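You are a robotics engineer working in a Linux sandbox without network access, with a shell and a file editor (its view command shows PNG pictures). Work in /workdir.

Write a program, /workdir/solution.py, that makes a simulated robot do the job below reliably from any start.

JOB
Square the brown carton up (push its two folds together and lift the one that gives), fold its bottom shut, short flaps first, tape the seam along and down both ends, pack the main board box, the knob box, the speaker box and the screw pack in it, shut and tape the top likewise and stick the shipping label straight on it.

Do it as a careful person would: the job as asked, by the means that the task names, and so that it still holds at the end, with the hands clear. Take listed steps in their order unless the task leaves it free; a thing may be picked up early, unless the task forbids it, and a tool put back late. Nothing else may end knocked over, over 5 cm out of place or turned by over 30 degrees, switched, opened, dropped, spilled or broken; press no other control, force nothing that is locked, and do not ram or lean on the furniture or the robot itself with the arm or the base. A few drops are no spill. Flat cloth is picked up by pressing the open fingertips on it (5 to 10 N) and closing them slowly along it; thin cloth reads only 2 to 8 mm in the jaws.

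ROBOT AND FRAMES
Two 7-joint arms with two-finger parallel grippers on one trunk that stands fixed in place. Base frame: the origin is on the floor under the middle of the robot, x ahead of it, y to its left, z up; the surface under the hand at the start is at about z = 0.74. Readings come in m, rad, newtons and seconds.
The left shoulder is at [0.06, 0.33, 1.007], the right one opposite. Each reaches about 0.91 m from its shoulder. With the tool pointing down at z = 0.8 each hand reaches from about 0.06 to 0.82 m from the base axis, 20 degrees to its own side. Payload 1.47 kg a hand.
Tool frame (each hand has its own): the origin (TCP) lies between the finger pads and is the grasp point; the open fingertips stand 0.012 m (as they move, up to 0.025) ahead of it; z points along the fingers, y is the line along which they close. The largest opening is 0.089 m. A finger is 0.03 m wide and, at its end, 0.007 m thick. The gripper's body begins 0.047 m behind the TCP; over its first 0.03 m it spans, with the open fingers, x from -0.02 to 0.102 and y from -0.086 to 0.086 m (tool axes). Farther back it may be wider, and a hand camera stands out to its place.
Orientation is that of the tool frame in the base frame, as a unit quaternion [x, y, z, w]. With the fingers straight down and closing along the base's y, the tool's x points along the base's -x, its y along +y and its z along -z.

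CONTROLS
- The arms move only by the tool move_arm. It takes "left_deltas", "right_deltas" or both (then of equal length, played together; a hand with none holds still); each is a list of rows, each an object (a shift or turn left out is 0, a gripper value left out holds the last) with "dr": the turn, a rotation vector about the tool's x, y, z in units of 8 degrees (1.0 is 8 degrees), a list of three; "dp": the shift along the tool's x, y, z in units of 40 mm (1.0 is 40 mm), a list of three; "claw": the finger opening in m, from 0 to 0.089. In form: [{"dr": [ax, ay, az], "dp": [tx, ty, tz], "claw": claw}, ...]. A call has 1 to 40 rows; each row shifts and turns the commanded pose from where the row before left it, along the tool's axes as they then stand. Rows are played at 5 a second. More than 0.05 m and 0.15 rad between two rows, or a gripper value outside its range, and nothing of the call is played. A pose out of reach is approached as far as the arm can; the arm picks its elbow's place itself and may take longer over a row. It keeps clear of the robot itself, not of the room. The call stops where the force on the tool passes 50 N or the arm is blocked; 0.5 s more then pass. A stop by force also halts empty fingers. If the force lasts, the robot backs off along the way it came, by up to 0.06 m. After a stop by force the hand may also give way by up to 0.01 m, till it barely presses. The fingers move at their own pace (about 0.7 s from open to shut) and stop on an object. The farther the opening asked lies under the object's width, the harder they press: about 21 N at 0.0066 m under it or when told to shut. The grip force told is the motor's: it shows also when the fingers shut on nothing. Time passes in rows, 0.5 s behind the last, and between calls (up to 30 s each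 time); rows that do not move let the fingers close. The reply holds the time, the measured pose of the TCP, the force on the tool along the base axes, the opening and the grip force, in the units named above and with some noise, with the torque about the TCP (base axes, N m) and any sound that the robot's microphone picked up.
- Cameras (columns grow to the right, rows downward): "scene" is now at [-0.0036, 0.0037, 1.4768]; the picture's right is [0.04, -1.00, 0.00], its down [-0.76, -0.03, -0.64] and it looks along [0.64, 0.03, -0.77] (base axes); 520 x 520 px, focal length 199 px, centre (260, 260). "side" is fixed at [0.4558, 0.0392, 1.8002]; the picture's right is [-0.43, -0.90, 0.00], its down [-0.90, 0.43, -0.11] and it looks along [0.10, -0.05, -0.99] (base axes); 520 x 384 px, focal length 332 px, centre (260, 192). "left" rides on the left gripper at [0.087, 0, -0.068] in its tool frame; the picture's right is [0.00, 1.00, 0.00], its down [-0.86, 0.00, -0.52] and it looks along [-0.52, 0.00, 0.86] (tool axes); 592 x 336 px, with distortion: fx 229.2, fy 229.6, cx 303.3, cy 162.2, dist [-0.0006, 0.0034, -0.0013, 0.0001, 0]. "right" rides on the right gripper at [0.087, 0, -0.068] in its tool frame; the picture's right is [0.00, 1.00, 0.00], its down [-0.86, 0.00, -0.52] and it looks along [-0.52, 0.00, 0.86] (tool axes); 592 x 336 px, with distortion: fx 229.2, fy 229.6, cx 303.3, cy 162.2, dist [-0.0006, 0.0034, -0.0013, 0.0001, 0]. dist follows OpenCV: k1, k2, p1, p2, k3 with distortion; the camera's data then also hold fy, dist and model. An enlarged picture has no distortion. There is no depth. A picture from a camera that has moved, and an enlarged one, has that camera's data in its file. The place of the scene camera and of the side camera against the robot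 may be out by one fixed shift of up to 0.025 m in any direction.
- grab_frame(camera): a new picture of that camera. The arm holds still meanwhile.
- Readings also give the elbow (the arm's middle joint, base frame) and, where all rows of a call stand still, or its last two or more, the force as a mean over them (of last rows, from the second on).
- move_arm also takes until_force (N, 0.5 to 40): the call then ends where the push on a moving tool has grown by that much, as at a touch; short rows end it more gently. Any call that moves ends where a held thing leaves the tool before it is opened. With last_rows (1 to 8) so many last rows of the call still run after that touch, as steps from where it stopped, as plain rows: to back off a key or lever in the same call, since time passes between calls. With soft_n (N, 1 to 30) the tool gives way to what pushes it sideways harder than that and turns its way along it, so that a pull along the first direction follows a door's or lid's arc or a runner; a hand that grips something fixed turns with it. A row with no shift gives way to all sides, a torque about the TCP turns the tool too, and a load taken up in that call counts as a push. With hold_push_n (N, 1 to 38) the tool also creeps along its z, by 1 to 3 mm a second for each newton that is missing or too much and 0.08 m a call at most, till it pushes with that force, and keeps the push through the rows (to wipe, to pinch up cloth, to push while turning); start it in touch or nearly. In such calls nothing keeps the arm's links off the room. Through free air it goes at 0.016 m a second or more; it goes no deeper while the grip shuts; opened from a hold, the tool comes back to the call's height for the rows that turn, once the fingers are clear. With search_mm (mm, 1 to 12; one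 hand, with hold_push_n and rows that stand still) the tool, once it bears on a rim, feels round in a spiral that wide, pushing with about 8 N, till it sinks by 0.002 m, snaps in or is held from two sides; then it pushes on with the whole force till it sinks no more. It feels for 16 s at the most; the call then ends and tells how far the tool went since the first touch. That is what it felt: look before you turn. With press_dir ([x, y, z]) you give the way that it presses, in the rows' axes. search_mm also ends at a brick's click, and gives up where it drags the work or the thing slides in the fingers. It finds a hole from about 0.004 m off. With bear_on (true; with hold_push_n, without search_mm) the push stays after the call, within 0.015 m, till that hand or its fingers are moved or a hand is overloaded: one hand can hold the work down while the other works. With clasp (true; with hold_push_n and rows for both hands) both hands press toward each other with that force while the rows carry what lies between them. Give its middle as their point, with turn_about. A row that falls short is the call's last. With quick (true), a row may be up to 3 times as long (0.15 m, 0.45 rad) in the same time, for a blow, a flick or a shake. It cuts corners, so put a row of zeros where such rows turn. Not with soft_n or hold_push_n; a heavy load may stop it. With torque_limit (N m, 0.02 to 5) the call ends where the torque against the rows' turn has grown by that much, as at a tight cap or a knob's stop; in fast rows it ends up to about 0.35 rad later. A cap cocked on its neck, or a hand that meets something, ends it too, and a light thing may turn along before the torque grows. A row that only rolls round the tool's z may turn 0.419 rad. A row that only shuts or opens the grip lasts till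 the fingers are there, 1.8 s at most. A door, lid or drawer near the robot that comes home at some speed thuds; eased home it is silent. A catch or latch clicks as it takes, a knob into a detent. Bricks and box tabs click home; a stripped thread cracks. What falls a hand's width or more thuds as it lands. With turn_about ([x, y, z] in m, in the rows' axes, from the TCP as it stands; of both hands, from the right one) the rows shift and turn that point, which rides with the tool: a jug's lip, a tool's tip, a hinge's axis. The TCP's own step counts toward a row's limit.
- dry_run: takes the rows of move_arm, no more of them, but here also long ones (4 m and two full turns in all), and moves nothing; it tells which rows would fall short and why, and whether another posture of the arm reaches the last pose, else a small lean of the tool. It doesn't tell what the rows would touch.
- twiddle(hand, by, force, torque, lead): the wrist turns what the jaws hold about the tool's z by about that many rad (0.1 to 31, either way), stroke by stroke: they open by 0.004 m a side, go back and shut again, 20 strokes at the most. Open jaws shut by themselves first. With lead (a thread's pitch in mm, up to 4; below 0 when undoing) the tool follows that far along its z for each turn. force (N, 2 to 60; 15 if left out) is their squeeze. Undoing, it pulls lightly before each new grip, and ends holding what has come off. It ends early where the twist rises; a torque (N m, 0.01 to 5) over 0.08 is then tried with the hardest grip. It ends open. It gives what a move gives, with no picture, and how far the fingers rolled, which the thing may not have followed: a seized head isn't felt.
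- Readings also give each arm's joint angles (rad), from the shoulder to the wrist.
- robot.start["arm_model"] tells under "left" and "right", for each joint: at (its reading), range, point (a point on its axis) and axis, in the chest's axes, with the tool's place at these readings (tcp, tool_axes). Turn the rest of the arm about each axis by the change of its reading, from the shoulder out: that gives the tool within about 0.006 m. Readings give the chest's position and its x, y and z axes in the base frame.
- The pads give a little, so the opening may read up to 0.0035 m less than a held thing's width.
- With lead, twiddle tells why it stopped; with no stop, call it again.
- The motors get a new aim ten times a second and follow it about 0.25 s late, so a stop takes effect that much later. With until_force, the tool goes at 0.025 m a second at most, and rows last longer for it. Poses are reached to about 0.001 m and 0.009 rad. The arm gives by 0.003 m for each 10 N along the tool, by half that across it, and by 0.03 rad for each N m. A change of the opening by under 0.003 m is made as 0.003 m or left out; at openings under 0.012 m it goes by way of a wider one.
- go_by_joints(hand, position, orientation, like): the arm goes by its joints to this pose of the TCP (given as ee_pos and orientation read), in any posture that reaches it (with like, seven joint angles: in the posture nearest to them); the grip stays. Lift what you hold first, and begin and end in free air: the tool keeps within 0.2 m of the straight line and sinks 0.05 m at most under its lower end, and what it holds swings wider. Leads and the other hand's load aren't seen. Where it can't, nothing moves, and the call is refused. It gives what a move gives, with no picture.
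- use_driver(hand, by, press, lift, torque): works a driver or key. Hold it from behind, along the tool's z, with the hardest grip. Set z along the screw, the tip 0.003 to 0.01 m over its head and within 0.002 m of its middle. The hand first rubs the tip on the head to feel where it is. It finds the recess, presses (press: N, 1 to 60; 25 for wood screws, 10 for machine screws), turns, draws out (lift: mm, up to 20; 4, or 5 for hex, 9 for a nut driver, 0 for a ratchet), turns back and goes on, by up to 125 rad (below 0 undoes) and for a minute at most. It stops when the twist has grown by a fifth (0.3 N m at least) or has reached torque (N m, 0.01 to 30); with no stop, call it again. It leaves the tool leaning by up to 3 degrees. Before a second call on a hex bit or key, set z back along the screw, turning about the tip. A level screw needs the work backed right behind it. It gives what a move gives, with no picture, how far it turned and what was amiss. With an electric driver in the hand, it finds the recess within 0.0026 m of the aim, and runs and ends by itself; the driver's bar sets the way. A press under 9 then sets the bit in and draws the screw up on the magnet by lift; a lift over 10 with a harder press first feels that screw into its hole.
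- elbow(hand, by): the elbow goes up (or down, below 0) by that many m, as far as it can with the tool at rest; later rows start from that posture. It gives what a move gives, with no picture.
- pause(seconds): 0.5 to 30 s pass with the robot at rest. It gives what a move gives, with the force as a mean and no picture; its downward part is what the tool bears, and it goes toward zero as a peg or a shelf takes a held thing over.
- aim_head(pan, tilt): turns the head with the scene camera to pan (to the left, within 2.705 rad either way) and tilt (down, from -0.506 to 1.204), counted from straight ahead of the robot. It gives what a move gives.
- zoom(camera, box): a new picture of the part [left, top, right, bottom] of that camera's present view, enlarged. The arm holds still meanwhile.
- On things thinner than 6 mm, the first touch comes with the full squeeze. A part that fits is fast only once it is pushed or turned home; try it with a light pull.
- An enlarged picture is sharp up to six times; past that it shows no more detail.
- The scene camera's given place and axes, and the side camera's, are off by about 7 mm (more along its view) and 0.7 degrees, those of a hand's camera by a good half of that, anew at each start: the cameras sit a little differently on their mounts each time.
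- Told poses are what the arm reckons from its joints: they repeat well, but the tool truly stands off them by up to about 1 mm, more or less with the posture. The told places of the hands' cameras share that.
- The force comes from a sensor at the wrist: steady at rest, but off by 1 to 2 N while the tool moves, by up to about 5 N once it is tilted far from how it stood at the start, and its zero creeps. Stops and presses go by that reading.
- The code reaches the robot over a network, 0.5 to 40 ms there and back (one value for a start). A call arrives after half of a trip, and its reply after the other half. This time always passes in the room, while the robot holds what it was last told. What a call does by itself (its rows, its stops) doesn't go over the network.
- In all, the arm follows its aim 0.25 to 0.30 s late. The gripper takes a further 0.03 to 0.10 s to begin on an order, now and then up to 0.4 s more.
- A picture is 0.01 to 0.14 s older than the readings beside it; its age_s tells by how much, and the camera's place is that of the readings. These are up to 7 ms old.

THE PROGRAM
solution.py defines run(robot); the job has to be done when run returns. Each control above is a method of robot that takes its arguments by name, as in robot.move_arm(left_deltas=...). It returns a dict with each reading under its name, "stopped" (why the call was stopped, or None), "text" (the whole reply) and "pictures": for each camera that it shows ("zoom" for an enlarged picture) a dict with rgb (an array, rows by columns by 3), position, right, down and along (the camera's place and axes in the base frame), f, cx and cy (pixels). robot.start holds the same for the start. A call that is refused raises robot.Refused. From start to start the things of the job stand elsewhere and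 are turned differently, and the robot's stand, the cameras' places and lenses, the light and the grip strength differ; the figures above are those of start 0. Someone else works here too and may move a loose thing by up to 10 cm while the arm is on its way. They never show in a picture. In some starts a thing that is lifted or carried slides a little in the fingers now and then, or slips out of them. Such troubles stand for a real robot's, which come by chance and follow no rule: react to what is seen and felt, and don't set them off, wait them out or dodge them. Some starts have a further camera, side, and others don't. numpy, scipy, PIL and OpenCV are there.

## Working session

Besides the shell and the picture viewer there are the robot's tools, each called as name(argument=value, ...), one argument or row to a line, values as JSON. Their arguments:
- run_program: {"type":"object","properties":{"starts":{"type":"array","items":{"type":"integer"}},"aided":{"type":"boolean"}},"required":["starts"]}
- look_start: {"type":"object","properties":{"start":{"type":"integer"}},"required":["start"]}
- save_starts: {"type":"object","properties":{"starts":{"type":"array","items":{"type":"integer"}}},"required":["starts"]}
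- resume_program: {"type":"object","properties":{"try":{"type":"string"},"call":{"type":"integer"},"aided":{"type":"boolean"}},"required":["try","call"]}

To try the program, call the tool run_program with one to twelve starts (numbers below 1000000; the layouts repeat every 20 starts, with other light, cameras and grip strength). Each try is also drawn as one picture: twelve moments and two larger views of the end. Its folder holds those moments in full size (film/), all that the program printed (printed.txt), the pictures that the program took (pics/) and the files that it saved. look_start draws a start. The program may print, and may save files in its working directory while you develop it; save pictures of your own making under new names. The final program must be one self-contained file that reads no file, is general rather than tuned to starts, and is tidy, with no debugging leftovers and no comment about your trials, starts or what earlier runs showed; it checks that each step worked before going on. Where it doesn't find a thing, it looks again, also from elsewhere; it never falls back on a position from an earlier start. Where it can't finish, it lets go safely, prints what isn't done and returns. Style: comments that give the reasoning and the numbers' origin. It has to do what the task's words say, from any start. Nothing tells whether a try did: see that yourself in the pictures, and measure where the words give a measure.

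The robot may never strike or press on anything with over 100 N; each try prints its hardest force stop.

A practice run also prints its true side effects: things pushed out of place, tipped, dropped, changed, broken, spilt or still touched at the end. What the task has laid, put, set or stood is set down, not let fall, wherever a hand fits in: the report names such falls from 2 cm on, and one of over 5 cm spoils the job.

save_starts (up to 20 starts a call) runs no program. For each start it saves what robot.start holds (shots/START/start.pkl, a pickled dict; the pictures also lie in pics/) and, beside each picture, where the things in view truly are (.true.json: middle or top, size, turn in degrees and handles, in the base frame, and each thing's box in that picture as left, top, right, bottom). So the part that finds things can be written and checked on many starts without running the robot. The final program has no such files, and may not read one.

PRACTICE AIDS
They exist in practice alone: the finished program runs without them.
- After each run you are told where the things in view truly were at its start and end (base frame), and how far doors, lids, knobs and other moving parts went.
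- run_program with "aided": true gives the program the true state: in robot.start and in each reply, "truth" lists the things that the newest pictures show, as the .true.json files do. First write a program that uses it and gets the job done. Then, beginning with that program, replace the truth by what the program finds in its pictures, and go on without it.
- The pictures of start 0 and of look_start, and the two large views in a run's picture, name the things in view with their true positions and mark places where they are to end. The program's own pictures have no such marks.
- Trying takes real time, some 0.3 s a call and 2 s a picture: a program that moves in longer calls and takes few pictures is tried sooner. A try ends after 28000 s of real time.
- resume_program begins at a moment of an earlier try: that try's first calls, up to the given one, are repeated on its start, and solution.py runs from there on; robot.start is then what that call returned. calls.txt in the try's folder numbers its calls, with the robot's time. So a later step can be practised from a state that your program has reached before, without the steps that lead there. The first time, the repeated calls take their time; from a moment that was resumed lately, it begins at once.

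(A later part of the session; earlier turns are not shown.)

```bash
cd /workdir/dev; for f in e3.py e4.py e5.py e6.py e12.py e13.py e14.py e18.py; do echo "#### $f"; cat $f; done
```

```text
#### e3.py
TABLE = 0.74
def tipped(point, R, local):
    return (point - R @ V(*local), R)
def run(robot):
    b = Bot(robot)
    T = truth(robot.start); c = T['brown carton']
    o = V(c['centre'][0], c['centre'][1], 0.74); ex = rot(Z, c['yaw'] + 90) @ X; ey = np.cross(Z, ex)
    b.go(left=(V(0.42, 0.25, 1.05), rot(Z, 90) @ DOWN), right=(V(0.42, -0.25, 1.05), rot(Z, -90) @ DOWN))
    b.go(left=(V(0.42, 0.25, 1.05), NAT), right=(V(0.42, -0.35, 1.05), NAT), claw=0.0)
    def lean(side, deg):
        return frame(-Z * math.cos(math.radians(deg)) - side * ey * math.sin(math.radians(deg)), x=ex)
    cl, cr = (0, 0.007, 0.0243), (0, -0.007, 0.0243)   # the fingertips' edge on the carton's side
    RL, RR = lean(1, 5), lean(-1, 15)
    pl = o + ey * 0.125; pr = o - ey * 0.305
    b.go(left=tipped(pl + Z * 0.1, RL, cl), right=tipped(pr + Z * 0.1, RR, cr))
    b.go(left=tipped(pl + Z * 0.01, RL, cl), right=tipped(pr + Z * 0.012, RR, cr))
    b.go(left=tipped(pl - Z * 0.01, RL, cl), step=0.003, until_force=4); b.show('L touch')
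    b.go(right=tipped(pr - Z * 0.01, RR, cr), step=0.003, until_force=4); b.show('R touch')
    zl = (b.cmd['left'][0] + RL @ V(*cl))[2] - TABLE; zr = (b.cmd['right'][0] + RR @ V(*cr))[2] - TABLE
    print(zl, zr)
    mid = o - ey * 0.08 + Z * 0.08
    pl = o + ey * 0.116 + Z * (zl + 0.001)
    b.go(left=tipped(pl, RL, cl), right=tipped(o - ey * 0.298 + Z * (zr + 0.001), RR, cr), step=0.005); b.show('in')
    snap(robot, mid, 80)
    b.go(right=tipped(o - ey * 0.288 + Z * (zr + 0.001), RR, cr), step=0.002, rest=2); b.show('in')
    H = o - ey * 0.115 + Z * 0.002
    for th in (4, 7, 10, 15, 20, 30, 40, 50, 60, 70, 80, 90):
        a = math.radians(th)
        d = -ey * math.cos(a) + Z * math.sin(a)
        p = H + d * (0.174 - min(0.014, th * 0.0005))
        shift = -ey * 0.06 * (1 - math.cos(a))
        b.go(left=tipped(pl + shift + Z * th * 0.0001, lean(1, 5 + th * 0.4), cl), right=tipped(p + shift, lean(-1, 15 + th * 0.4), cr), step=0.006, rest=2); b.show('th %d' % th)
        r = snap(robot, mid, 80) if th in (10, 30, 60, 90) else b.r
        state(r)
    b.go(right=(b.cmd['right'][0] - ey * 0.03, None), step=0.005, rest=3); b.show(); state(b.r)
    b.go(right=(b.cmd['right'][0] - ey * 0.06, None), step=0.005, rest=3); b.show(); state(snap(robot, mid, 80))
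    state(robot.pause(seconds=10))
#### e4.py
TABLE = 0.74
def tipped(point, R, local):
    return (point - R @ V(*local), R)
def run(robot):
    b = Bot(robot); b.show()
    r = robot.grab_frame(camera='scene'); snap.pics['scene'] = r['pictures']['scene']
    T = truth(r); c = T['brown carton']; state(r)
    o = V(c['centre'][0], c['centre'][1], 0.74); ex = rot(Z, c['yaw'] + 90) @ X; ey = np.cross(Z, ex)
    def lean(side, deg):
        return frame(-Z * math.cos(math.radians(deg)) - side * ey * math.sin(math.radians(deg)), x=ex)
    cl, cr = (0, 0.007, 0.0243), (0, -0.007, 0.0243)
    mid = o + Z * 0.08
    sh = -ey * 0.05
    b.go(left=(b.cmd['left'][0] + sh, None), right=(b.cmd['right'][0] + sh, None), step=0.01)
    o = o + sh
    b.go(left=tipped(o + ey * 0.117 + Z * 0.014, lean(1, 52), cl), step=0.005); b.show()
    H = o - ey * 0.115 + Z * 0.002
    def at(th):
        a = math.radians(th)
        d = -ey * math.cos(a) + Z * math.sin(a)
        return tipped(H + d * 0.16, lean(-1, 50), cr)
    now = 90
    for top in (90, 105, 120):
        b.path(right=[at(t) for t in np.linspace(now, top, 10)], step=0.008, rest=2); b.show('top %d' % top); state(snap(robot, mid, 80))
        for t in (top - 15, top - 30, top - 45, 40, 25):
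            b.path(right=[at(t)], step=0.008, rest=2); b.show('back %d' % t); state(b.r)
        state(robot.pause(seconds=5))
        now = 25
    b.path(right=[at(t) for t in np.linspace(now, 120, 10)], step=0.008, rest=2); b.show('top %d' % top); state(robot.pause(seconds=20))
    b.path(right=[at(t) for t in np.linspace(120, 25, 10)], step=0.008, rest=2);  state(snap(robot, mid, 80))
#### e5.py
TABLE = 0.74
def tipped(point, R, local):
    return (point - R @ V(*local), R)
def cs(deg): return math.cos(math.radians(deg)), math.sin(math.radians(deg))
def run(robot):
    b = Bot(robot); b.show()
    r = robot.grab_frame(camera='scene'); snap.pics['scene'] = r['pictures']['scene']
    T = truth(r); c = T['brown carton']; state(r)
    o = V(c['centre'][0], c['centre'][1], 0.74); ex = rot(Z, c['yaw'] + 90) @ X; m = np.cross(Z, ex)
    c0 = o + Z * 0.093 + m * 0.008
    b.go(left=(b.cmd['left'][0] + m * 0.03 + Z * 0.03, None), right=(b.cmd['right'][0] + Z * 0.1, None))
    b.go(left=(b.cmd['left'][0] + Z * 0.1, None))
    def hand(side, c, m, th, out, beta=50):
        cb, sb = cs(beta)
        R = rot(m, th) @ frame(-Z * cb - side * m * sb, x=side * m)
        return tipped(c + side * m * (0.115 + out), R, (-0.015, 0, 0.021))
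    th0 = -50
    def both(c, m, th, out): return dict(left=hand(1, c, m, th, out), right=hand(-1, c, m, th, out))
    b.go(**both(c0 + Z * 0.1, m, th0, 0.04), claw=0.06)
    b.go(**both(c0, m, th0, 0.02)); snap(robot, c0, 80)
    for out in (0.006, 0.003, 0.001, -0.001, -0.003):
        b.go(**both(c0, m, th0, out), step=0.003, rest=2); b.show('out %g' % out); state(b.r)
        if b.force('left') @ m > 6: break
    c1 = V(0.45, -0.17, TABLE + 0.138); dy = 35
    b.go(**both(c0 + Z * 0.03, m, th0, out), step=0.01, rest=2); b.show('lifted'); state(b.r)
    W = []
    for t in np.linspace(0, 1, 13):
        a = 90 * t; ca, sa = cs(a)
        c = c0 + (c1 - c0) * t; c[2] = TABLE + 0.025 + 0.093 * ca + 0.138 * sa
        W.append(both(c, rot(Z, dy * t) @ m, th0 + a, out))
    for part in (W[:7], W[7:]):
        b.path(left=[w['left'] for w in part], right=[w['right'] for w in part], step=0.01, turn=0.07, rest=2); b.show('turn'); state(snap(robot, c0, 80))
    m = rot(Z, dy) @ m
    for dz in (0.01, 0.004, 0.001, -0.001):
        b.go(**both(c1 + Z * dz, m, th0 + 90, out), step=0.004, rest=2); b.show('dz %g' % dz); state(b.r)
    b.go(**both(c1, m, th0 + 90, 0.03), step=0.004, rest=2); b.show('free'); r = snap(robot, c0, 80); state(r)
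    print(r['text'])
    print(r['truth'])
#### e6.py
def run(robot):
    b, T = begin(robot)
    c, m, h = standing(T); print(c, m, h)
    def push(out, half, th, r=0.068, lean=None, gap=0.002):
        ct, st = cs(th)
        d = Z * ct - out * st; n = out * ct + Z * st
        lean = 40 - min(th, 90) * 0.25 if lean is None else lean
        R = leaning(out, lean, x=out)
        # the fingertips' edge nearest the flap
        e = min([V(-0.015, 0, 0.0243), V(0.015, 0, 0.0243)], key=lambda e: (R @ e) @ n)
        mid = c + out * half + d * r + n * gap
        return (mid - R @ V(0, 0, 0.0243) - n * ((R @ (e - V(0, 0, 0.0243))) @ n), R)
    def sweep(a, z, **k):
        ths = np.linspace(a, z, 8)[1:]
        b.path(left=[push(m, 0.115, t) for t in ths], right=[push(-m, 0.115, t) for t in ths], step=0.01, rest=2)
    b.go(left=(b.cmd['left'][0] + m * 0.03 + Z * 0.05, None), right=(b.cmd['right'][0] - m * 0.03 + Z * 0.05, None), claw=0.0)
    b.go(left=push(m, 0.115, -20), right=push(-m, 0.115, -20)); jt(b)
    sweep(-20, 45); b.show('45'); state(b.r)
    sweep(45, 90); b.show('90'); state(snap(robot, c, 70))
    sweep(90, 0); b.show('0'); state(b.r)
    sweep(0, 120); b.show('120'); state(snap(robot, c, 70))
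    sweep(120, 20); b.show('20'); state(b.r); state(robot.pause(seconds=10))
    sweep(20, 120); b.show('120'); state(robot.pause(seconds=10))
    sweep(120, 20); b.show('20'); state(b.r); state(robot.pause(seconds=10))
    sweep(20, 135); b.show('135'); state(robot.pause(seconds=20)); snap(robot, c, 70)
    sweep(135, 20); b.show('20'); state(b.r); state(robot.pause(seconds=10)); snap(robot, c, 70)
    jt(b)
#### e12.py
def run(robot):
    b, T = begin(robot); A = arms(robot)
    c, m, h = standing(T); print(c, m, h)
    def side(th, back=0.0, beta=65, dz=0.0):
        ct, st = cs(th); cb, sb = cs(beta)
        d = Z * ct - h * st
        R = frame(-m * sb - d * cb, x=-d)
        return (c + h * 0.091 + d * 0.068 + m * (0.113 + back) + Z * dz, R)
    RH = leaning(-h, 15, x=h)
    hold = tipped(c + Z * 0.001 - h * 0.005, RH, (-0.015, 0, 0.014))
    b.go(left=(V(0.35, 0.3, 1.15), None))
    posture(b, A, 'left', up(side(0, 0.1), 0.1))
    if not b.go(left=side(0, 0.05), right=up(hold, 0.12), claw=dict(left=0.04, right=0.085)): return
    jt(b)
    b.go(left=side(0), step=0.015); b.grip('left', 0.0, 2); b.show('pinched'); state(b.r)
    b.go(right=up(hold, 0.04)); b.go(right=up(hold, -0.004), step=0.008, rest=2); b.show('hold'); state(snap(robot, c, 70))
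    for a, z in ((0, 15), (15, 30), (30, 45)):
        if not b.path(left=[side(t, dz=-0.0015) for t in np.linspace(a, z, 4)[1:]], step=0.006, rest=2): return
        b.show('long %d' % z); print(b.r['left_torque']); state(b.r)
    snap(robot, c, 70)
    b.go(right=(hold[0] + Z * 0.13 - h * 0.03, None), step=0.02); state(b.r)
    for a, z in ((45, 60), (60, 75)):
        if not b.path(left=[side(t, dz=-0.0015) for t in np.linspace(a, z, 4)[1:]], step=0.006, rest=2): return
        b.show('long %d' % z); print(b.r['left_torque']); state(b.r)
    jt(b); snap(robot, c, 70)
    def pinch(c, m):
        h = np.cross(m, Z)
        return (c - h * 0.091 + Z * 0.08, frame(-Z, x=-m))
    b.go(right=up(pinch(c, m), 0.06), claw=0.04); jt(b); state(b.r)
    b.go(right=pinch(c, m), claw=0.04, step=0.015); robot.pause(seconds=3)
    b.path(left=[side(t) for t in np.linspace(75, 45, 4)[1:]], step=0.006, rest=2); b.show('back'); state(b.r)
    b.grip('left', 0.03, 2); state(b.r); b.go(left=side(45, 0.06)); state(b.r)
    b.grip('right', 0.0, 2); b.show('pinched'); state(b.r)
    b.go(left=(V(0.35, 0.25, 1.1), NAT)); jt(b)
    c1 = V(0.5, -0.16, c[2])
    b.path(right=[up(pinch(c + (c1 - c) * t, rot(Z, 63 * t) @ m), 0.002) for t in np.linspace(0, 1, 8)], step=0.01, turn=0.07, rest=2); b.show('turned'); state(b.r)
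    b.grip('right', 0.04, 2); b.go(right=up(b.cmd['right'], 0.07), claw=0.04)
    r = snap(robot, c, 70); state(r); c, m, h = work(truth(r)); print(c, m, h)
    if np.linalg.norm(c - c1) > 0.02: return
    RL = leaning(h, 25, x=h); RR = leaning(-h, 25, x=-h)
    def long_l(th): return flap_pose(c + h * 0.091, h, th, RL, r=0.068)
    def long_r(th): return flap_pose(c - h * 0.091, -h, th, RR, r=0.07)
    b.go(left=up(long_l(30), 0.06), right=up(long_r(-15), 0.08), claw=0.0); jt(b)
    b.go(left=long_l(30), right=long_r(-15))
    b.path(left=[long_l(t) for t in np.linspace(30, 86, 7)[1:]], step=0.006, rest=2); b.show('long 86'); state(b.r)
    b.go(left=up(b.cmd['left'], -0.015), step=0.002, until_force=10); b.show('pin'); state(snap(robot, c, 70))
    for a, z in ((-15, 30), (30, 60), (60, 86)):
        if not b.path(right=[long_r(t) for t in np.linspace(a, z, 5)[1:]], step=0.008, rest=2): return
        b.show('long r %d' % z); state(b.r)
    b.go(right=up(b.cmd['right'], -0.015), step=0.002, until_force=8); b.show('pin'); state(snap(robot, c, 70)); jt(b)
#### e13.py
def run(robot):
    b, T = begin(robot); A = arms(robot)
    c, m, h = work(T); print(c, m, h)
    RL = leaning(h, 25, x=h); RR = leaning(-h, 25, x=-h)
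    def long_l(th): return flap_pose(c + h * 0.091, h, th, RL, r=0.066)
    def long_r(th): return flap_pose(c - h * 0.091, -h, th, RR, r=0.072)
    b.go(left=(V(0.35, 0.42, 1.15), None))
    posture(b, A, 'left', (V(0.4, 0.3, 1.15), RL))
    if not b.go(left=up(long_l(30), 0.06), right=up(long_r(-15), 0.08), claw=0.0): return
    jt(b)
    b.go(left=long_l(30), right=long_r(-15))
    b.path(left=[long_l(t) for t in np.linspace(30, 94, 7)[1:]], step=0.006, rest=2); b.show('long 94'); state(b.r)
    b.play({'left': [b.cmd['left']] * 8}, hold_push_n=14, bear_on=True, press_dir=(RL.T @ -Z).tolist()); b.show('pin'); state(snap(robot, c, 70))
    for a, z in ((-15, 30), (30, 60), (60, 94)):
        if not b.path(right=[long_r(t) for t in np.linspace(a, z, 5)[1:]], step=0.008, rest=2): return
        b.show('long r %d' % z); state(b.r)
    state(snap(robot, c, 70)); jt(b); robot.pause(seconds=6)
    b.path(left=[long_l(t) for t in np.linspace(94, 35, 5)[1:]], right=[long_r(t) for t in np.linspace(94, 35, 5)[1:]], step=0.01)
    b.go(left=up(b.cmd['left'], 0.06), right=up(b.cmd['right'], 0.06))
    g = V(0.581, -0.57, 0.769); Rg = rot(Z, -13)
    Rh = Rg @ NAT; p = g + Rg @ V(-0.04, -0.017, 0.009)
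    b.go(right=(p + Z * 0.3, Rh), claw=0.04)
    r = snap(robot, c, 70); state(r); c, m, h = work(truth(r)); print(c, m, h)
    RP = frame(-Z, x=m); pin = c + m * 0.075 + Z * 0.021
    b.go(left=(pin + Z * 0.1, RP), claw=0.07); jt(b)
    b.go(left=(pin + Z * 0.004, RP), step=0.01, rest=2); b.show('press'); state(b.r)
    b.play({'left': [b.cmd['left']] * 8}, hold_push_n=14, bear_on=True); b.show('pin'); state(snap(robot, c, 70))
    b.go(right=(p + Z * 0.05, Rh)); b.go(right=(p, Rh), step=0.01, rest=2); b.show('at gun')
    b.grip('right', 0.0, 3); b.show('gripped')
    robot.grab_frame(camera='right')
    b.go(right=(p + Z * 0.1, Rh), step=0.015, rest=3); b.show('lifted'); print(b.r['right_torque'], b.r['right_gripper_force'])
    r = robot.grab_frame(camera='right'); print(truth(r).get('blue tape gun'))
#### e14.py
ROLLER = V(0.1815, -0.031, -0.009)
def gunpose(roller, m, al):
    h = np.cross(m, Z); ca, sa = cs(al)
    G = np.column_stack([-Z * ca - m * sa, -m * ca + Z * sa, -h])
    return roller - G @ ROLLER, G @ NAT
def run(robot):
    b, T = begin(robot); A = arms(robot)
    c, m, h = work(T); print(c, m, h)
    g = V(0.581, -0.57, 0.769); Rg = rot(Z, -13)
    Rh = Rg @ NAT; p = g + Rg @ V(-0.04, -0.017, 0.009)
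    RP = frame(-Z, x=m); pin = c + m * 0.075 + Z * 0.021
    b.go(left=(V(0.4, 0.15, 1.15), None))
    RQ = leaning(h, 35, x=m)
    ready(b, A, 'left', [(V(0.4, 0.15, 1.15), RP), (pin + Z * 0.1, RP), (pin, RP), (pin + Z * 0.03 + h * 0.07, RQ)])
    if not b.go(left=(pin + Z * 0.1, RP), claw=0.07): return
    jt(b)
    b.go(left=(pin + Z * 0.003, RP), step=0.01, rest=2); b.show('press'); state(b.r)
    b.play({'left': [b.cmd['left']] * 8}, hold_push_n=14, bear_on=True); b.show('pin'); state(snap(robot, c, 70, 'side'))
    b.go(right=(p + Z * 0.05, Rh)); b.go(right=(p, Rh), step=0.01, rest=2); b.show('at gun')
    b.grip('right', 0.0, 3); b.show('gripped')
    robot.grab_frame(camera='right')
    b.go(right=(p + Z * 0.25, Rh), step=0.02, rest=3); b.show('lifted'); print(b.r['right_torque'], b.r['right_gripper_force'])
    way = [gunpose(c + m * a + Z * z, m, al) for a, z, al in ((-.15, .03, -5), (-.15, -.05, -5), (-.13, .012, 0), (0, .012, 0), (.13, .012, 45), (.13, -.065, 45))]
    first = (way[0][0] - h * 0.12, way[0][1])
    ready(b, A, 'right', [first] + way)
    b.go(right=way[0], rest=2); b.show('above'); print(b.r['right_torque']); jt(b)
    r = robot.grab_frame(camera='right'); print(truth(r).get('blue tape gun')); state(r)
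    state(snap(robot, c - m * 0.15, 40, 'side')); state(snap(robot, c - m * 0.15, 40))
#### e18.py
ROLLER = V(0.1815, -0.036, -0.009)
def gunpose(roller, m, al):
    h = np.cross(m, Z); ca, sa = cs(al)
    G = np.column_stack([-Z * ca - m * sa, -m * ca + Z * sa, -h])
    return roller - G @ ROLLER, G @ NAT
def run(robot):
    b, T = begin(robot); A = arms(robot)
    m = rot(Z, 190) @ X; h = np.cross(m, Z); c = V(0.5, -0.1655, 0.927)
    F0 = V(-0.2, -0.2, -4.4)
    def G(a, z, al): return gunpose(c + m * a + Z * z, m, al)
    def rep(tag):
        p, R = b.pose('right'); r = p + R @ NAT @ ROLLER - c; F = b.force('right') - F0; t = np.array(b.r['right_torque'])
        print(tag, 'roller m %.4f h %.4f z %.4f' % (r @ m, r @ h, r[2]), 'F m %.1f h %.1f z %.1f' % (F @ m, F @ h, F[2]), 'T m %.2f h %.2f z %.2f' % (t @ m, t @ h, t[2]), 'w', b.r['right_gripper_width'], 'L', b.force('left'))
    def roll(pts, n):
        for p in pts:
            g = G(*p); b.play({'right': b.line(b.cmd['right'], g, n) + [g] * 2}); rep('to %s' % (np.round(p, 4),))
    b.cmd['right'] = (b.cmd['right'][0] + Z * 0.0012, b.cmd['right'][1])
    roll([(-.135, -.06, 15), (-.126, -.06, 15), (-.123, -.06, 15)], 3)
    a = -.123
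    for z in (-.055, -.045, -.03, -.015, 0):
        a += np.clip(5 + (b.force('right') - F0) @ m, -2, 2) * 0.0008
        roll([(a, z, 15)], 3)
    roll([(-0.1168 + (a + 0.1168) * cs(ph)[0], 0.012 * cs(ph)[1], 15) for ph in (30, 60, 90)], 3)
    roll([(-.04, 0.012, 0)], 12)
    RQ = leaning(h, 35, x=m); pin = tipped(c + m * 0.03 + h * 0.068 + Z * 0.002, RQ, (0, 0.007 * np.sign(RQ[2, 1] * -1), 0.0243))
    b.sync(['left']); b.go(left=up(b.cmd['left'], 0.025)); b.grip('left', 0.0, 2); state(b.r)
    b.go(left=up(pin, 0.015)); b.go(left=pin, step=0.005)
    b.play({'left': [b.cmd['left']] * 8}, hold_push_n=18, bear_on=True, press_dir=(RQ.T @ -Z).tolist()); b.show('pin'); state(b.r)
    roll([(a, np.interp(a, (-.04, .117), (0.012, 0.008)), np.interp(a, (-.04, .117), (0, 56))) for a in (.04, .117)], 12)
    roll([(0.1168 + 0.008 * cs(ph)[1], 0.008 * cs(ph)[0], 56) for ph in (30, 60, 90)], 3)
    a = 0.1248
    for z in (-.005, -.015, -.03, -.045, -.06):
        a += np.clip((b.force('right') - F0) @ m - 5, -2, 2) * 0.0005
        roll([(a, z, 56)], 3)
    state(b.r); jt(b)
    roll([(a, -.06, 68), (a, -.06, 80)], 4); jt(b)
    for a in (.135, .145, .16, .175, .19, .205, .22):
        roll([(a, -.06, 70)], 2)
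    snap(robot, c + m * 0.13 - Z * 0.03, 35)
    b.sync(['left']); b.go(left=up(b.cmd['left'], 0.05)); state(b.r)
    b.go(left=(c + h * 0.3 + Z * 0.2, None))
    P = cam_pose(c - m * 0.19 + h * 0.17 + Z * 0.09, c - m * 0.11 + Z * 0.02, up=Z)
    ready(b, A, 'left', [up(P, 0.12), P]); b.go(left=P); r = robot.grab_frame(camera='left'); state(r)
    zoom_at(robot, 'left', r['pictures']['left'], c - m * 0.117 - Z * 0.02, 100)
```

```bash
cd /workdir/dev; cat pio.py t3.py lay.py last.sh mk.sh; cat ../shots/10/pics/*scene.true.json | head -80; ls ../shots/10 ../shots/10/pics; python3 t3.py
```

```text
exec(open('/workdir/dev/base.py').read()); del print
import json, pickle, glob
from PIL import Image
def loadpic(f):
    f=f.replace('.png',''); p=json.load(open(f+'.json'))
    for k in ('position','right','down','along','dist'):
        if k in p: p[k]=np.array(p[k])
    p['rgb']=np.array(Image.open(f+'.png').convert('RGB')); return p
def plan(pic,o,ex,ey,u0,u1,v0,v1,res):
    us=np.arange(u0,u1,res); vs=np.arange(v1,v0,-res)
    P=o+us[None,:,None]*ex+vs[:,None,None]*ey
    uv=project(pic,P).astype(np.float32)
    return cv2.remap(pic['rgb'],uv[...,0]-0.5,uv[...,1]-0.5,cv2.INTER_CUBIC)
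def grid(im,u0,v1,res,step=0.02):
    im=im.copy()
    for k in range(-50,50):
        c=int(round((k*step-u0)/res)); r=int(round((v1-k*step)/res))
        if 0<=c<im.shape[1]:
            im[:,c]=im[:,c]*0.6+V(255,255,0)*0.4; cv2.putText(im,'%d'%round(k*step*1000),(c+2,12),0,0.4,(255,255,255))
        if 0<=r<im.shape[0]:
            im[r]=im[r]*0.6+V(255,255,0)*0.4; cv2.putText(im,'%d'%round(k*step*1000),(2,r-2),0,0.4,(255,255,255))
    return im
def save(im,f='/tmp/m.png'): Image.fromarray(im).save(f)
exec(open('/workdir/dev/lay.py').read().split("if __name__")[0]); del print
from PIL import Image
ims=[]
for i in range(20):
    s,T=load(i)
    pic=s['pictures']['side']
    im=ortho(pic,0.74,x0=0.1,x1=1.1,y0=-0.85,y1=0.55,res=0.003).copy()
    for x in np.arange(0.2,1.1,0.1):
        r=int((1.1-x)/0.003); im[r,::4]=(255,255,0); cv2.putText(im,'%.1f'%x,(2,r-2),0,0.35,(255,255,255))
    for y in np.arange(-0.8,0.5,0.2):
        c=int((0.55-y)/0.003); im[::4,c]=(255,255,0); cv2.putText(im,'%.1f'%y,(c+2,328),0,0.35,(255,255,255))
    cv2.putText(im,str(i),(30,25),0,0.8,(255,0,0),2)
    ims.append(im)
Image.fromarray(np.vstack([np.hstack(ims[k:k+4]) for k in range(0,20,4)])).save('/tmp/m.png')
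print(s['arm_model']['right'])
exec(open('/workdir/dev/base.py').read())
import pickle, json, glob
def load(i):
    s=pickle.load(open(f'/workdir/shots/{i}/start.pkl','rb'))
    T={}
    for f in glob.glob(f'/workdir/shots/{i}/pics/*.true.json'):
        for t in json.load(open(f))['things']: T[t['name']]=t
    return s,T
def ortho(pic,z,x0=0.15,x1=1.05,y0=-0.8,y1=0.7,res=0.002):
    xs=np.arange(x1,x0,-res); ys=np.arange(y1,y0,-res)
    P=np.stack([*np.meshgrid(xs,ys,indexing='ij'),np.full((len(xs),len(ys)),z)],-1)
    uv=project(pic,P).astype(np.float32)
    return cv2.remap(pic['rgb'],uv[...,0]-0.5,uv[...,1]-0.5,cv2.INTER_LINEAR)
if __name__=='__main__':
  for i in range(20):
    s,T=load(i)
    c=T.get('brown carton'); ins=T['brown carton inside']
    ex=rot(Z,ins['yaw']+90)@X; ey=np.cross(Z,ex); o=V(*ins['top'])+ex*0.042
    out=[]
    for n,t in T.items():
        if 'carton' in n or 'size' not in t or n=='shipping label' or 'bin' in n: continue
        R=rot(Z,t['yaw']); C=np.array([V(*t['centre'])+R@V(a*t['size'][0]/2,b*t['size'][1]/2,0)-o for a in(-1,1) for b in(-1,1)])
        u,v=C@ex,C@ey
        out.append('%s x[%.2f %.2f] y[%.3f %.2f]'%(n.split()[0][:5],u.min(),u.max(),v.min(),v.max()))
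    print(i,o[:2].round(2),ins['yaw'],' | '.join(out))
#!/bin/bash
# montage of zoom pictures of the last run: cols scale pattern count
cd /workdir; d=$(ls -d runs/* | tail -1); echo $d
python3 dev/mont.py ${1:-3} ${2:-1} $(ls $d/pics/*.png | grep -v "/000_" | grep "${3:-zoom}" | tail -${4:-12})
cut -c1-260 $d/log.txt | tail -${5:-80}
#!/bin/bash
cd /workdir/dev; cat "$@" > /workdir/solution.py
{"time_s": 0.0, "things": [{"name": "brown carton", "centre": [0.445, -0.116, 0.742], "size": [0.23, 0.096, 0.004], "yaw": -88.0, "tilt": 0, "foot_top_z": [0.74, 0.743]}, {"name": "main board box", "centre": [0.423, 0.09, 0.753], "size": [0.052, 0.105, 0.026], "yaw": 17.0, "tilt": 0, "foot_top_z": [0.74, 0.766], "box": [223, 259, 252, 279]}, {"name": "brown carton inside", "top": [0.403, -0.117, 0.833], "size": [0.218, 0.168], "yaw": -88.0}, {"name": "knob box", "centre": [0.45, 0.229, 0.754], "size": [0.042, 0.078, 0.028], "yaw": 26.0, "tilt": 0, "foot_top_z": [0.74, 0.768], "box": [191, 254, 214, 272]}, {"name": "speaker box", "centre": [0.584, 0.296, 0.755], "size": [0.046, 0.046, 0.03], "yaw": 97.0, "tilt": 0, "foot_top_z": [0.74, 0.77], "box": [186, 231, 199, 244]}, {"name": "screw pack", "centre": [0.566, 0.136, 0.756], "size": [0.046, 0.046, 0.033], "yaw": -119.0, "tilt": 0, "foot_top_z": [0.74, 0.773], "box": [223, 234, 234, 246]}, {"name": "shipping label", "centre": [0.676, 0.129, 0.815], "size": [0.092, 0.114, 0.0], "yaw": -84.0, "tilt": 0, "foot_top_z": [0.814, 0.816], "box": [220, 203, 242, 223]}, {"name": "brown carton left wall", "centre": [0.444, -0.091, 0.749], "moves": "turns", "axis": [-1.0, -0.04, 0.0], "pivot": [0.448, -0.181, 0.75], "now": 2.0, "shut_open": [90.0, 0.0], "box": [260, 255, 307, 276]}, {"name": "brown carton left bottom flap", "centre": [0.354,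 -0.094, 0.749], "handles": [[0.318, -0.124, 0.75]], "moves": "turns", "axis": [0.04, -1.0, 0.03], "pivot": [0.4, -0.092, 0.749], "now": 0.0, "shut_open": [90.0, 0.0], "box": [261, 273, 310, 297]}, {"name": "brown carton front bottom flap", "centre": [0.351, -0.119, 0.742], "handles": [[0.313, -0.083, 0.742]], "moves": "turns", "axis": [-0.04, 1.0, 0.0], "pivot": [0.397, -0.118, 0.742], "now": 0.0, "shut_open": [90.0, 0.0], "box": [262, 275, 323, 299]}, {"name": "brown carton left top flap", "centre": [0.534, -0.087, 0.749], "handles": [[0.571, -0.086, 0.749]], "moves": "turns", "axis": [-0.04, 1.0, -0.03], "pivot": [0.488, -0.089, 0.749], "now": 0.0, "shut_open": [90.0, 0.0], "box": [260, 238, 302, 257]}, {"name": "brown carton front top flap", "centre": [0.539, -0.112, 0.742], "handles": [[0.576, -0.111, 0.742]], "moves": "turns", "axis": [0.04, -1.0, 0.0], "pivot": [0.493, -0.114, 0.742], "now": 0.0, "shut_open": [90.0, 0.0]}, {"name": "brown carton back wall", "centre": [0.452, -0.295, 0.752], "moves": "turns", "axis": [-1.0, -0.04, 0.0], "pivot": [0.457, -0.41, 0.75], "now": 178.0, "shut_open": [90.0, 0.0], "box": [303, 252, 365, 274]}, {"name": "brown carton back bottom flap", "centre": [0.358, -0.299, 0.752], "handles": [[0.323, -0.338, 0.752]], "moves": "turns", "axis": [0.04, -1.0, 0.0], "pivot": [0.404, -0.297, 0.752], "now": 0.0, "shut_open": [90.0, 0.0], "box": [308, 272, 373, 296]}, {"name": "brown carton back top flap", "centre": [0.546, -0.292, 0.752], "handles": [[0.583, -0.29, 0.752]], "moves": "turns", "axis": [-0.04, 1.0, 0.0], "pivot": [0.5, -0.294, 0.752], "now": 0.0, "shut_open": [90.0, 0.0], "box": [300, 235, 357, 254]}, {"name": "label feeder", "centre": [0.702, 0.131, 0.777], "size": [0.12, 0.118, 0.075], "yaw": -84.0, "tilt": 0, "foot_top_z": [0.74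, 0.815], "box": [217, 199, 246, 229]}]}../shots/10:
pics
start.pkl

../shots/10/pics:
000_left.json
000_left.png
000_left.true.json
000_right.json
000_right.png
000_right.true.json
000_scene.json
000_scene.png
000_scene.true.json
000_side.json
000_side.png
000_side.true.json
{'at': [0.64734, -0.11554, 0.08308, 1.88338, 0.00803, 1.37323, -2.41344], 'range': [[-3.05433, 3.05433], [-2.02458, 2.05949], [-3.05433, 3.05433], [-0.05236, 3.15905], [-3.05433, 3.05433], [-1.65806, 3.10669], [-3.05433, 3.05433]], 'point': [[0.06, -0.33, 0.0], [0.06, -0.33, 0.0], [0.0331, -0.3504, 0.291], [0.0719, -0.3156, 0.2971], [0.3334, -0.0814, 0.3059], [0.3334, -0.0814, 0.3059], [0.3903, -0.031, 0.2089]], 'axis': [[0.0, 0.0, 1.0], [-0.6031, 0.7977, 0.0], [-0.092, -0.0695, 0.9933], [-0.6667, 0.7452, -0.0096], [0.732, 0.6524, -0.1962], [-0.6656, 0.7463, -0.0017], [0.0011, -0.0012, -1.0]], 'slides': [False, False, False, False, False, False, False], 'tcp': [0.3904, -0.0311, 0.0591], 'tool_axes': [[-1.0, -0.0002, -0.0011], [-0.0001, 1.0, -0.0012], [0.0011, -0.0012, -1.0]]}
```

View /tmp/m.png

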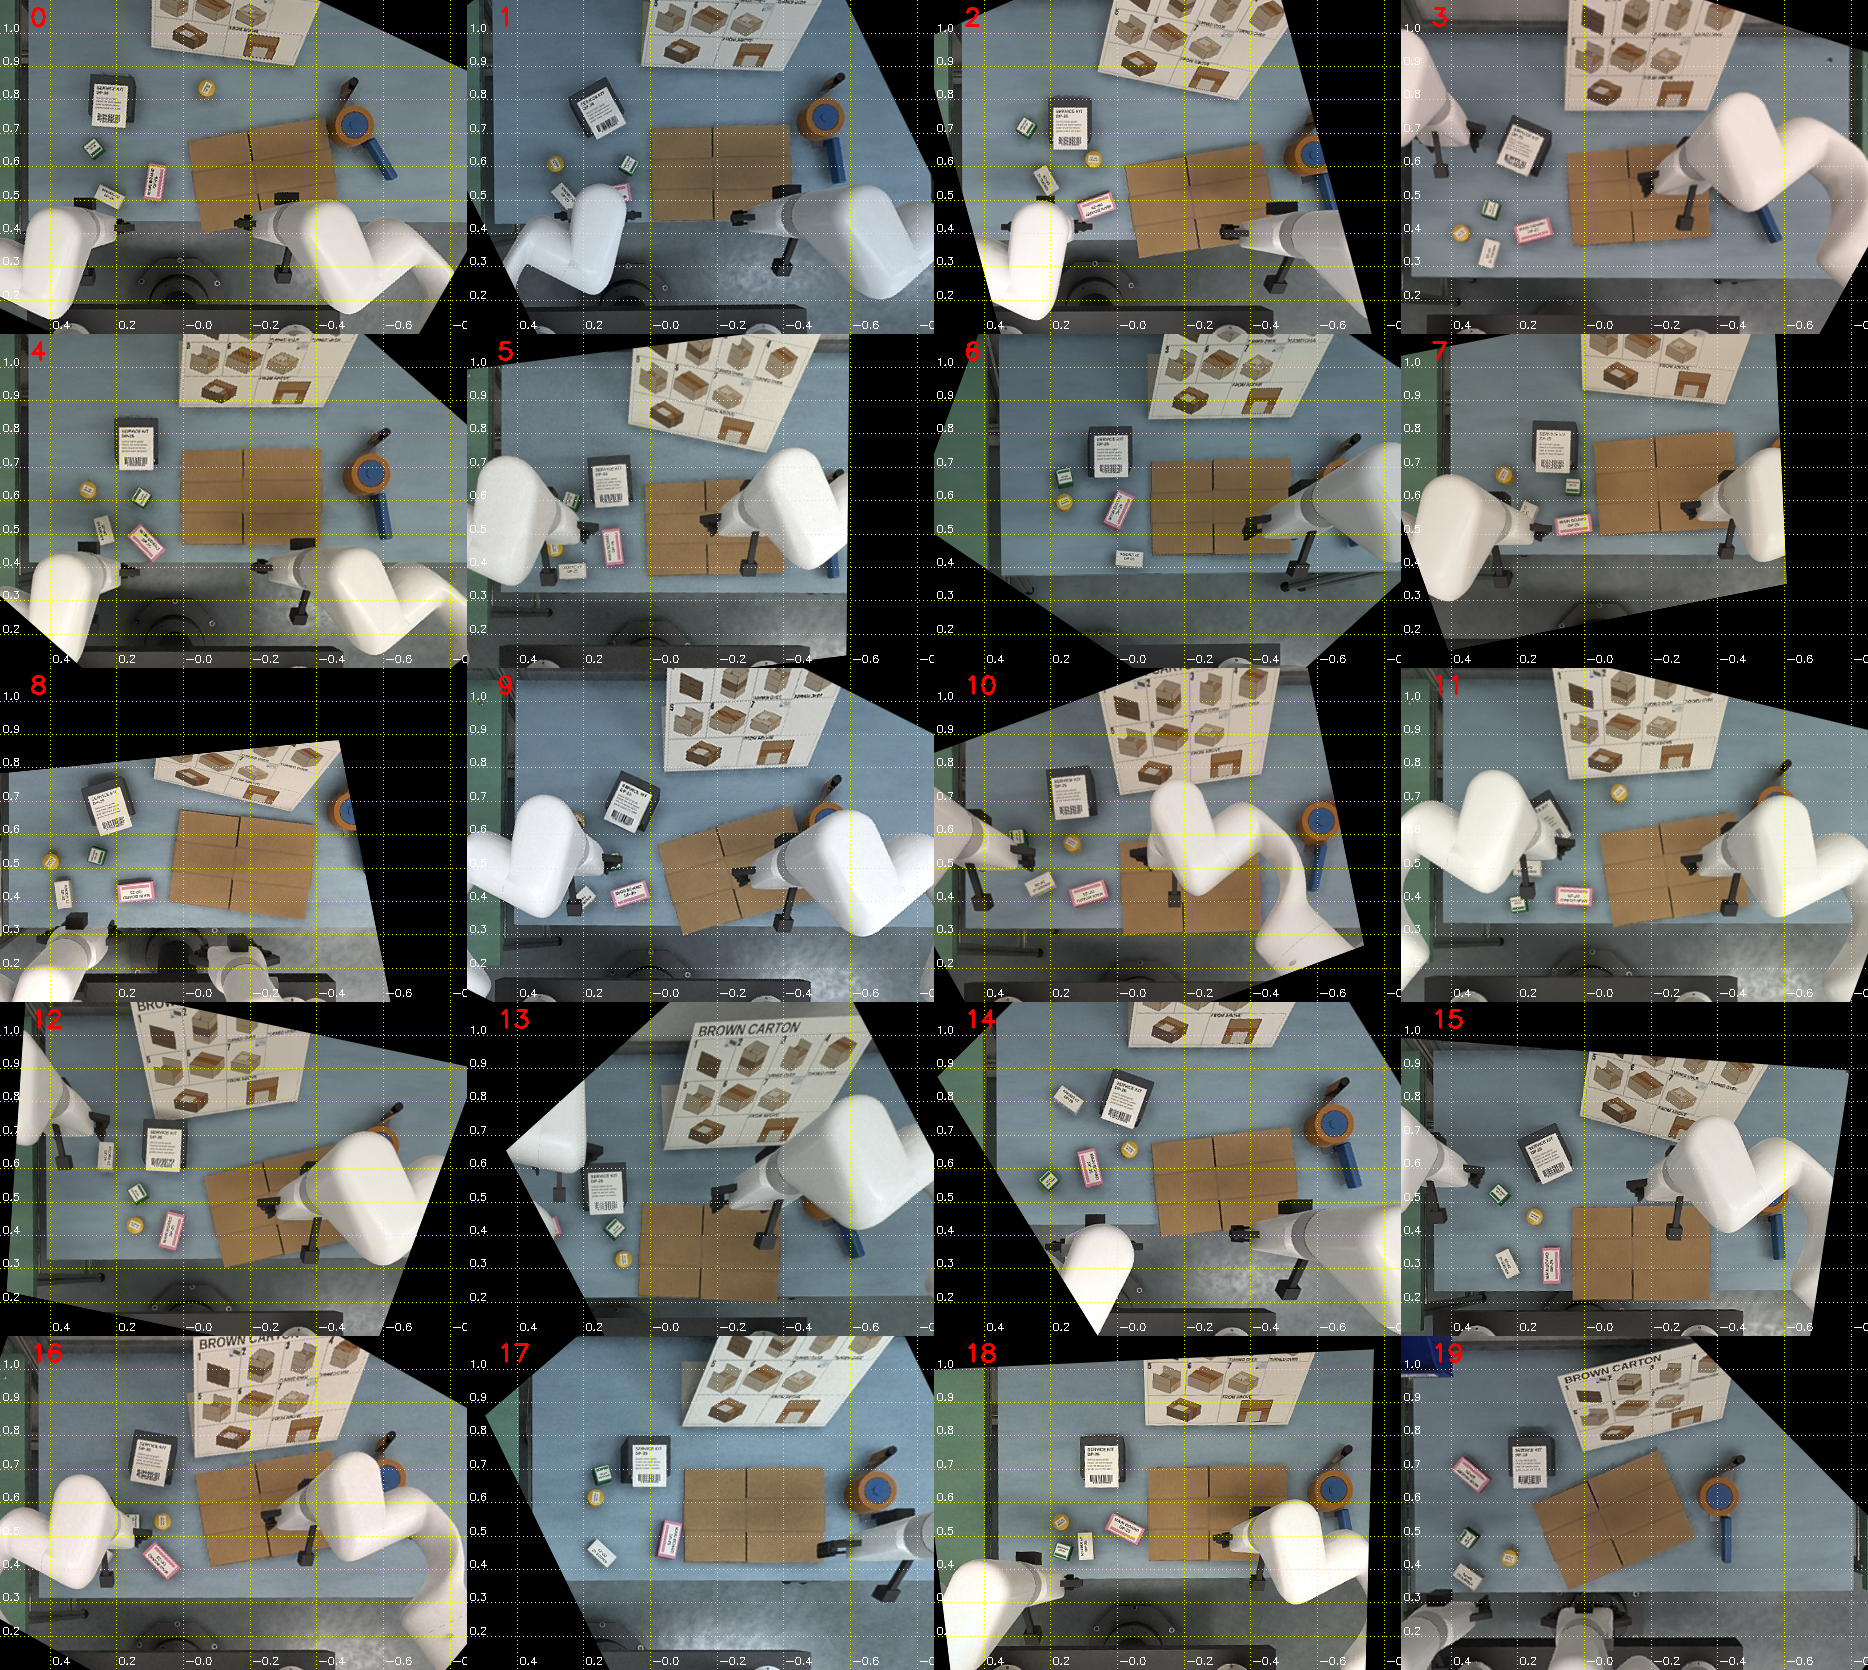

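View /workdir/start0/pics/000_scene.png

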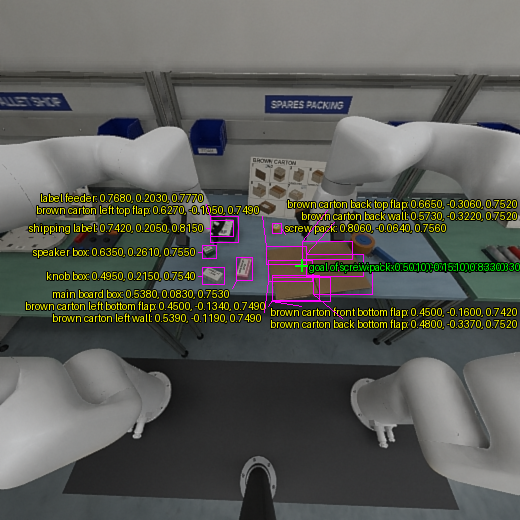

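```bash
cd /workdir; tail -45 runs/025_start10/calls.txt | cut -c1-200; cut -c1-220 runs/025_start10/log.txt | tail -48; ls runs/025_start10
```

```text
161 352.5 s move_arm
162 352.5 s grab_frame
163 354.1 s move_arm
164 355.7 s move_arm
165 357.2 s move_arm
166 358.8 s move_arm
167 360.3 s move_arm
168 361.9 s move_arm
169 363.4 s move_arm
170 365.0 s move_arm
171 366.5 s move_arm
172 368.1 s move_arm
173 369.6 s move_arm
174 373.0 s move_arm
175 374.3 s move_arm
176 376.8 s move_arm
177 378.4 s move_arm
178 379.7 s move_arm
179 381.8 s move_arm
180 385.2 s move_arm
181 388.6 s move_arm
182 390.1 s move_arm
183 391.6 s move_arm
184 393.2 s move_arm
185 394.8 s move_arm
186 396.3 s move_arm
187 397.8 s move_arm
188 399.4 s move_arm
189 400.9 s move_arm
190 402.7 s move_arm
191 404.4 s move_arm
192 405.8 s move_arm
193 407.1 s move_arm
194 408.5 s move_arm
195 410.2 s move_arm
196 411.0 s move_arm
197 411.7 s move_arm
198 412.5 s move_arm
199 412.5 s zoom
200 413.4 s move_arm
201 415.4 s move_arm
202 417.9 s go_by_joints
203 419.2 s move_arm
204 419.2 s grab_frame
205 419.2 s zoom
   !! ['stopped in row 1 (left hand): the held thing left the tool; the commanded pose is now the measured one']
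   STATE  ([0.513, -0.257, 0.879], 10.0, 90) bbf=90.2 btf=-0.8 bw=92.1 fbf=90.2 lbf=90.0 ltf=0.0 lw=87.9 rbf=90.0
pin t=381.8 l [0.4583, -0.0981, 0.9498] F[-4.4, 0.2, 18.3] w0.0000 r [0.5758, -0.1609, 1.1218] F[-0.2, 0.0, -4.3] w0.0220
   STATE  ([0.514, -0.259, 0.879], 10.0, 90) bbf=90.2 btf=-2.4 bw=92.1 fbf=90.2 lbf=89.9 lw=87.9 rbf=90.0 rw=87.9
   !! ['heard: rip, rip']
to [ 0.04   0.01  28.535] roller m 0.0406 h 0.0015 z 0.0112 F m 0.0 h -0.1 z 3.0 T m 0.05 h 0.09 z -0.02 w 0.022 L [-4.1 -0.1 18. ]
   !! ['heard: rip, rip']
to [ 0.117  0.008 56.   ] roller m 0.1170 h 0.0017 z 0.0096 F m 0.4 h 0.4 z 4.1 T m 0.06 h -0.17 z -0.01 w 0.022 L [-4.1 -0.1 18. ]
to [ 0.1208  0.0069 56.    ] roller m 0.1244 h 0.0017 z 0.0070 F m 3.0 h 0.0 z 4.9 T m 0.05 h 0.04 z -0.04 w 0.022 L [-3.9 -0.2 17.9]
to [ 0.1237  0.004  56.    ] roller m 0.1276 h 0.0018 z 0.0026 F m 0.9 h 0.2 z 0.5 T m -0.03 h 0.32 z -0.02 w 0.022 L [-4.  -0.1 18. ]
to [ 0.1248  0.     56.    ] roller m 0.1275 h 0.0022 z 0.0020 F m 5.5 h 0.1 z 8.2 T m 0.07 h -0.08 z -0.05 w 0.022 L [-3.6 -0.4 17.7]
   !! ['heard: rip']
to [ 0.125 -0.005 56.   ] roller m 0.1305 h 0.0028 z -0.0085 F m 2.6 h 0.3 z 0.3 T m 0.01 h 0.59 z -0.05 w 0.022 L [-2.7 -0.5 17.6]
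to [ 0.124 -0.015 56.   ] roller m 0.1302 h 0.0021 z -0.0185 F m 2.8 h 0.2 z 0.2 T m 0.01 h 0.63 z -0.04 w 0.022 L [-2.8 -0.5 17.6]
   !! ['heard: rip']
to [ 0.123 -0.03  56.   ] roller m 0.1295 h 0.0026 z -0.0341 F m 3.8 h 0.7 z 0.3 T m -0.00 h 0.75 z -0.03 w 0.022 L [-2.5 -0.3 17.5]
   !! ['heard: rip']
to [ 0.1224 -0.045  56.    ] roller m 0.1291 h 0.0028 z -0.0496 F m 4.1 h 0.5 z -0.1 T m -0.04 h 0.82 z -0.03 w 0.022 L [-2.1 -0.5 17.5]
to [ 0.122 -0.06  56.   ] roller m 0.1287 h 0.0030 z -0.0640 F m 4.3 h 0.4 z 0.4 T m 0.02 h 0.81 z -0.04 w 0.022 L [-1.9 -0.5 17.5]
   STATE  ([0.516, -0.258, 0.879], 11.0, 90) bbf=90.3 btf=-2.0 bw=92.1 fbf=90.2 lbf=90.0 lw=87.9 rbf=90.0 rw=87.9
   J [0.508, 0.145, 0.258, 2.112, 0.74, 0.469, -2.813] [-0.623, -0.237, 0.026, 2.777, 0.906, 1.981, -0.487]
   !! ['the right upper arm leant on something, up to 15 N']
to [ 0.122 -0.06  68.   ] roller m 0.1235 h -0.0006 z -0.0659 F m -12.9 h 0.1 z 1.8 T m -0.04 h 1.42 z 0.12 w 0.0364 L [-2.1  0.1 17.6]
   !! ['the right upper arm leant on something, up to 29 N', 'heard: snap']
to [ 0.122 -0.06  80.   ] roller m 0.1266 h -0.0060 z -0.0722 F m -11.2 h 29.1 z 10.0 T m 2.44 h 1.94 z -2.33 w 0.0432 L [-2.2  0.1 17.5]
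   J [0.508, 0.145, 0.258, 2.112, 0.738, 0.469, -2.813] [-0.648, -0.211, -0.049, 2.944, 0.801, 1.791, -1.035]
   !! ['the right upper arm leant on something, up to 29 N']
to [ 0.135 -0.06  70.   ] roller m 0.1367 h -0.0001 z -0.0621 F m -2.3 h 4.3 z -1.6 T m 0.35 h 0.26 z -0.48 w 0.0317 L [-2.1  0.  17.5]
   !! ['the right upper arm leant on something, up to 9 N']
to [ 0.145 -0.06  70.   ] roller m 0.1461 h -0.0021 z -0.0639 F m -6.5 h 5.9 z -1.1 T m 0.51 h 0.67 z -0.70 w 0.032 L [-2.2  0.2 17.5]
   !! ['the right upper arm leant on something, up to 14 N']
to [ 0.16 -0.06 70.  ] roller m 0.1611 h -0.0024 z -0.0646 F m -9.6 h 8.9 z -2.8 T m 0.66 h 0.74 z -0.87 w 0.0324 L [-2.   0.  17.5]
   !! ['the right upper arm leant on something, up to 18 N']
to [ 0.175 -0.06  70.   ] roller m 0.1739 h -0.0040 z -0.0657 F m -15.4 h 11.6 z -4.9 T m 0.69 h 0.74 z -1.24 w 0.0328 L [-2.3  0.3 17.8]
   !! ["right hand out of reach, approached as far as the arm can: row 1 (row 1: the arm would meet the robot's body; short by 0.008 m and 0.0 rad)", 'the right upper arm leant on something, up to 17 N']
to [ 0.19 -0.06 70.  ] roller m 0.1739 h -0.0040 z -0.0656 F m -15.3 h 11.6 z -4.9 T m 0.67 h 0.72 z -1.24 w 0.0328 L [-2.   0.  17.5]
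   !! ["right hand out of reach, approached as far as the arm can: row 1 (row 1: the arm would meet the robot's body; short by 0.017 m and 0.035 rad)", 'the right upper arm leant on something, up to 17 N']
to [ 0.205 -0.06  70.   ] roller m 0.1740 h -0.0039 z -0.0656 F m -15.2 h 11.8 z -4.8 T m 0.70 h 0.71 z -1.24 w 0.0328 L [-1.9  0.  17.6]
   !! ["right hand out of reach, approached as far as the arm can: row 1 (row 1: the arm would meet the robot's body; short by 0.024 m and 0.035 rad)", 'the right upper arm leant on something, up to 17 N']
to [ 0.22 -0.06 70.  ] roller m 0.1738 h -0.0036 z -0.0654 F m -15.2 h 11.8 z -4.8 T m 0.68 h 0.72 z -1.23 w 0.0328 L [-2.  -0.1 17.5]
   !! ['the right upper arm leant on something, up to 17 N']
   STATE  ([0.516, -0.256, 0.879], 11.0, 90) bbf=90.3 btf=-0.5 bw=92.1 fbf=90.2 lbf=90.0 lw=87.9 rbf=90.0 rw=87.9
   !! ['the right upper arm leant on something, up to 17 N']
   ready left direct 1.93 best 0.32 [-0.13  0.92  0.57  1.26  1.33  1.47 -2.07] [-0.09  1.14  0.52  1.2   1.28  1.48 -2.22]
   lowest 1.055 arm gap 0.554
   J [-0.134, 0.934, 0.583, 1.243, 1.319, 1.464, -2.066] [-0.504, -0.351, -0.377, 2.978, 0.611, 1.892, -0.822]
   !! ['the right upper arm leant on something, up to 17 N']
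   STATE  ([0.516, -0.256, 0.879], 11.0, 90) bbf=90.3 btf=-0.5 bw=92.1 fbf=90.2 lw=87.9 rbf=90.0 rtf=0.0 rw=87.9
calls.txt
film
film.png
ik.pkl
log.txt
pics
printed.txt
solution.py
```

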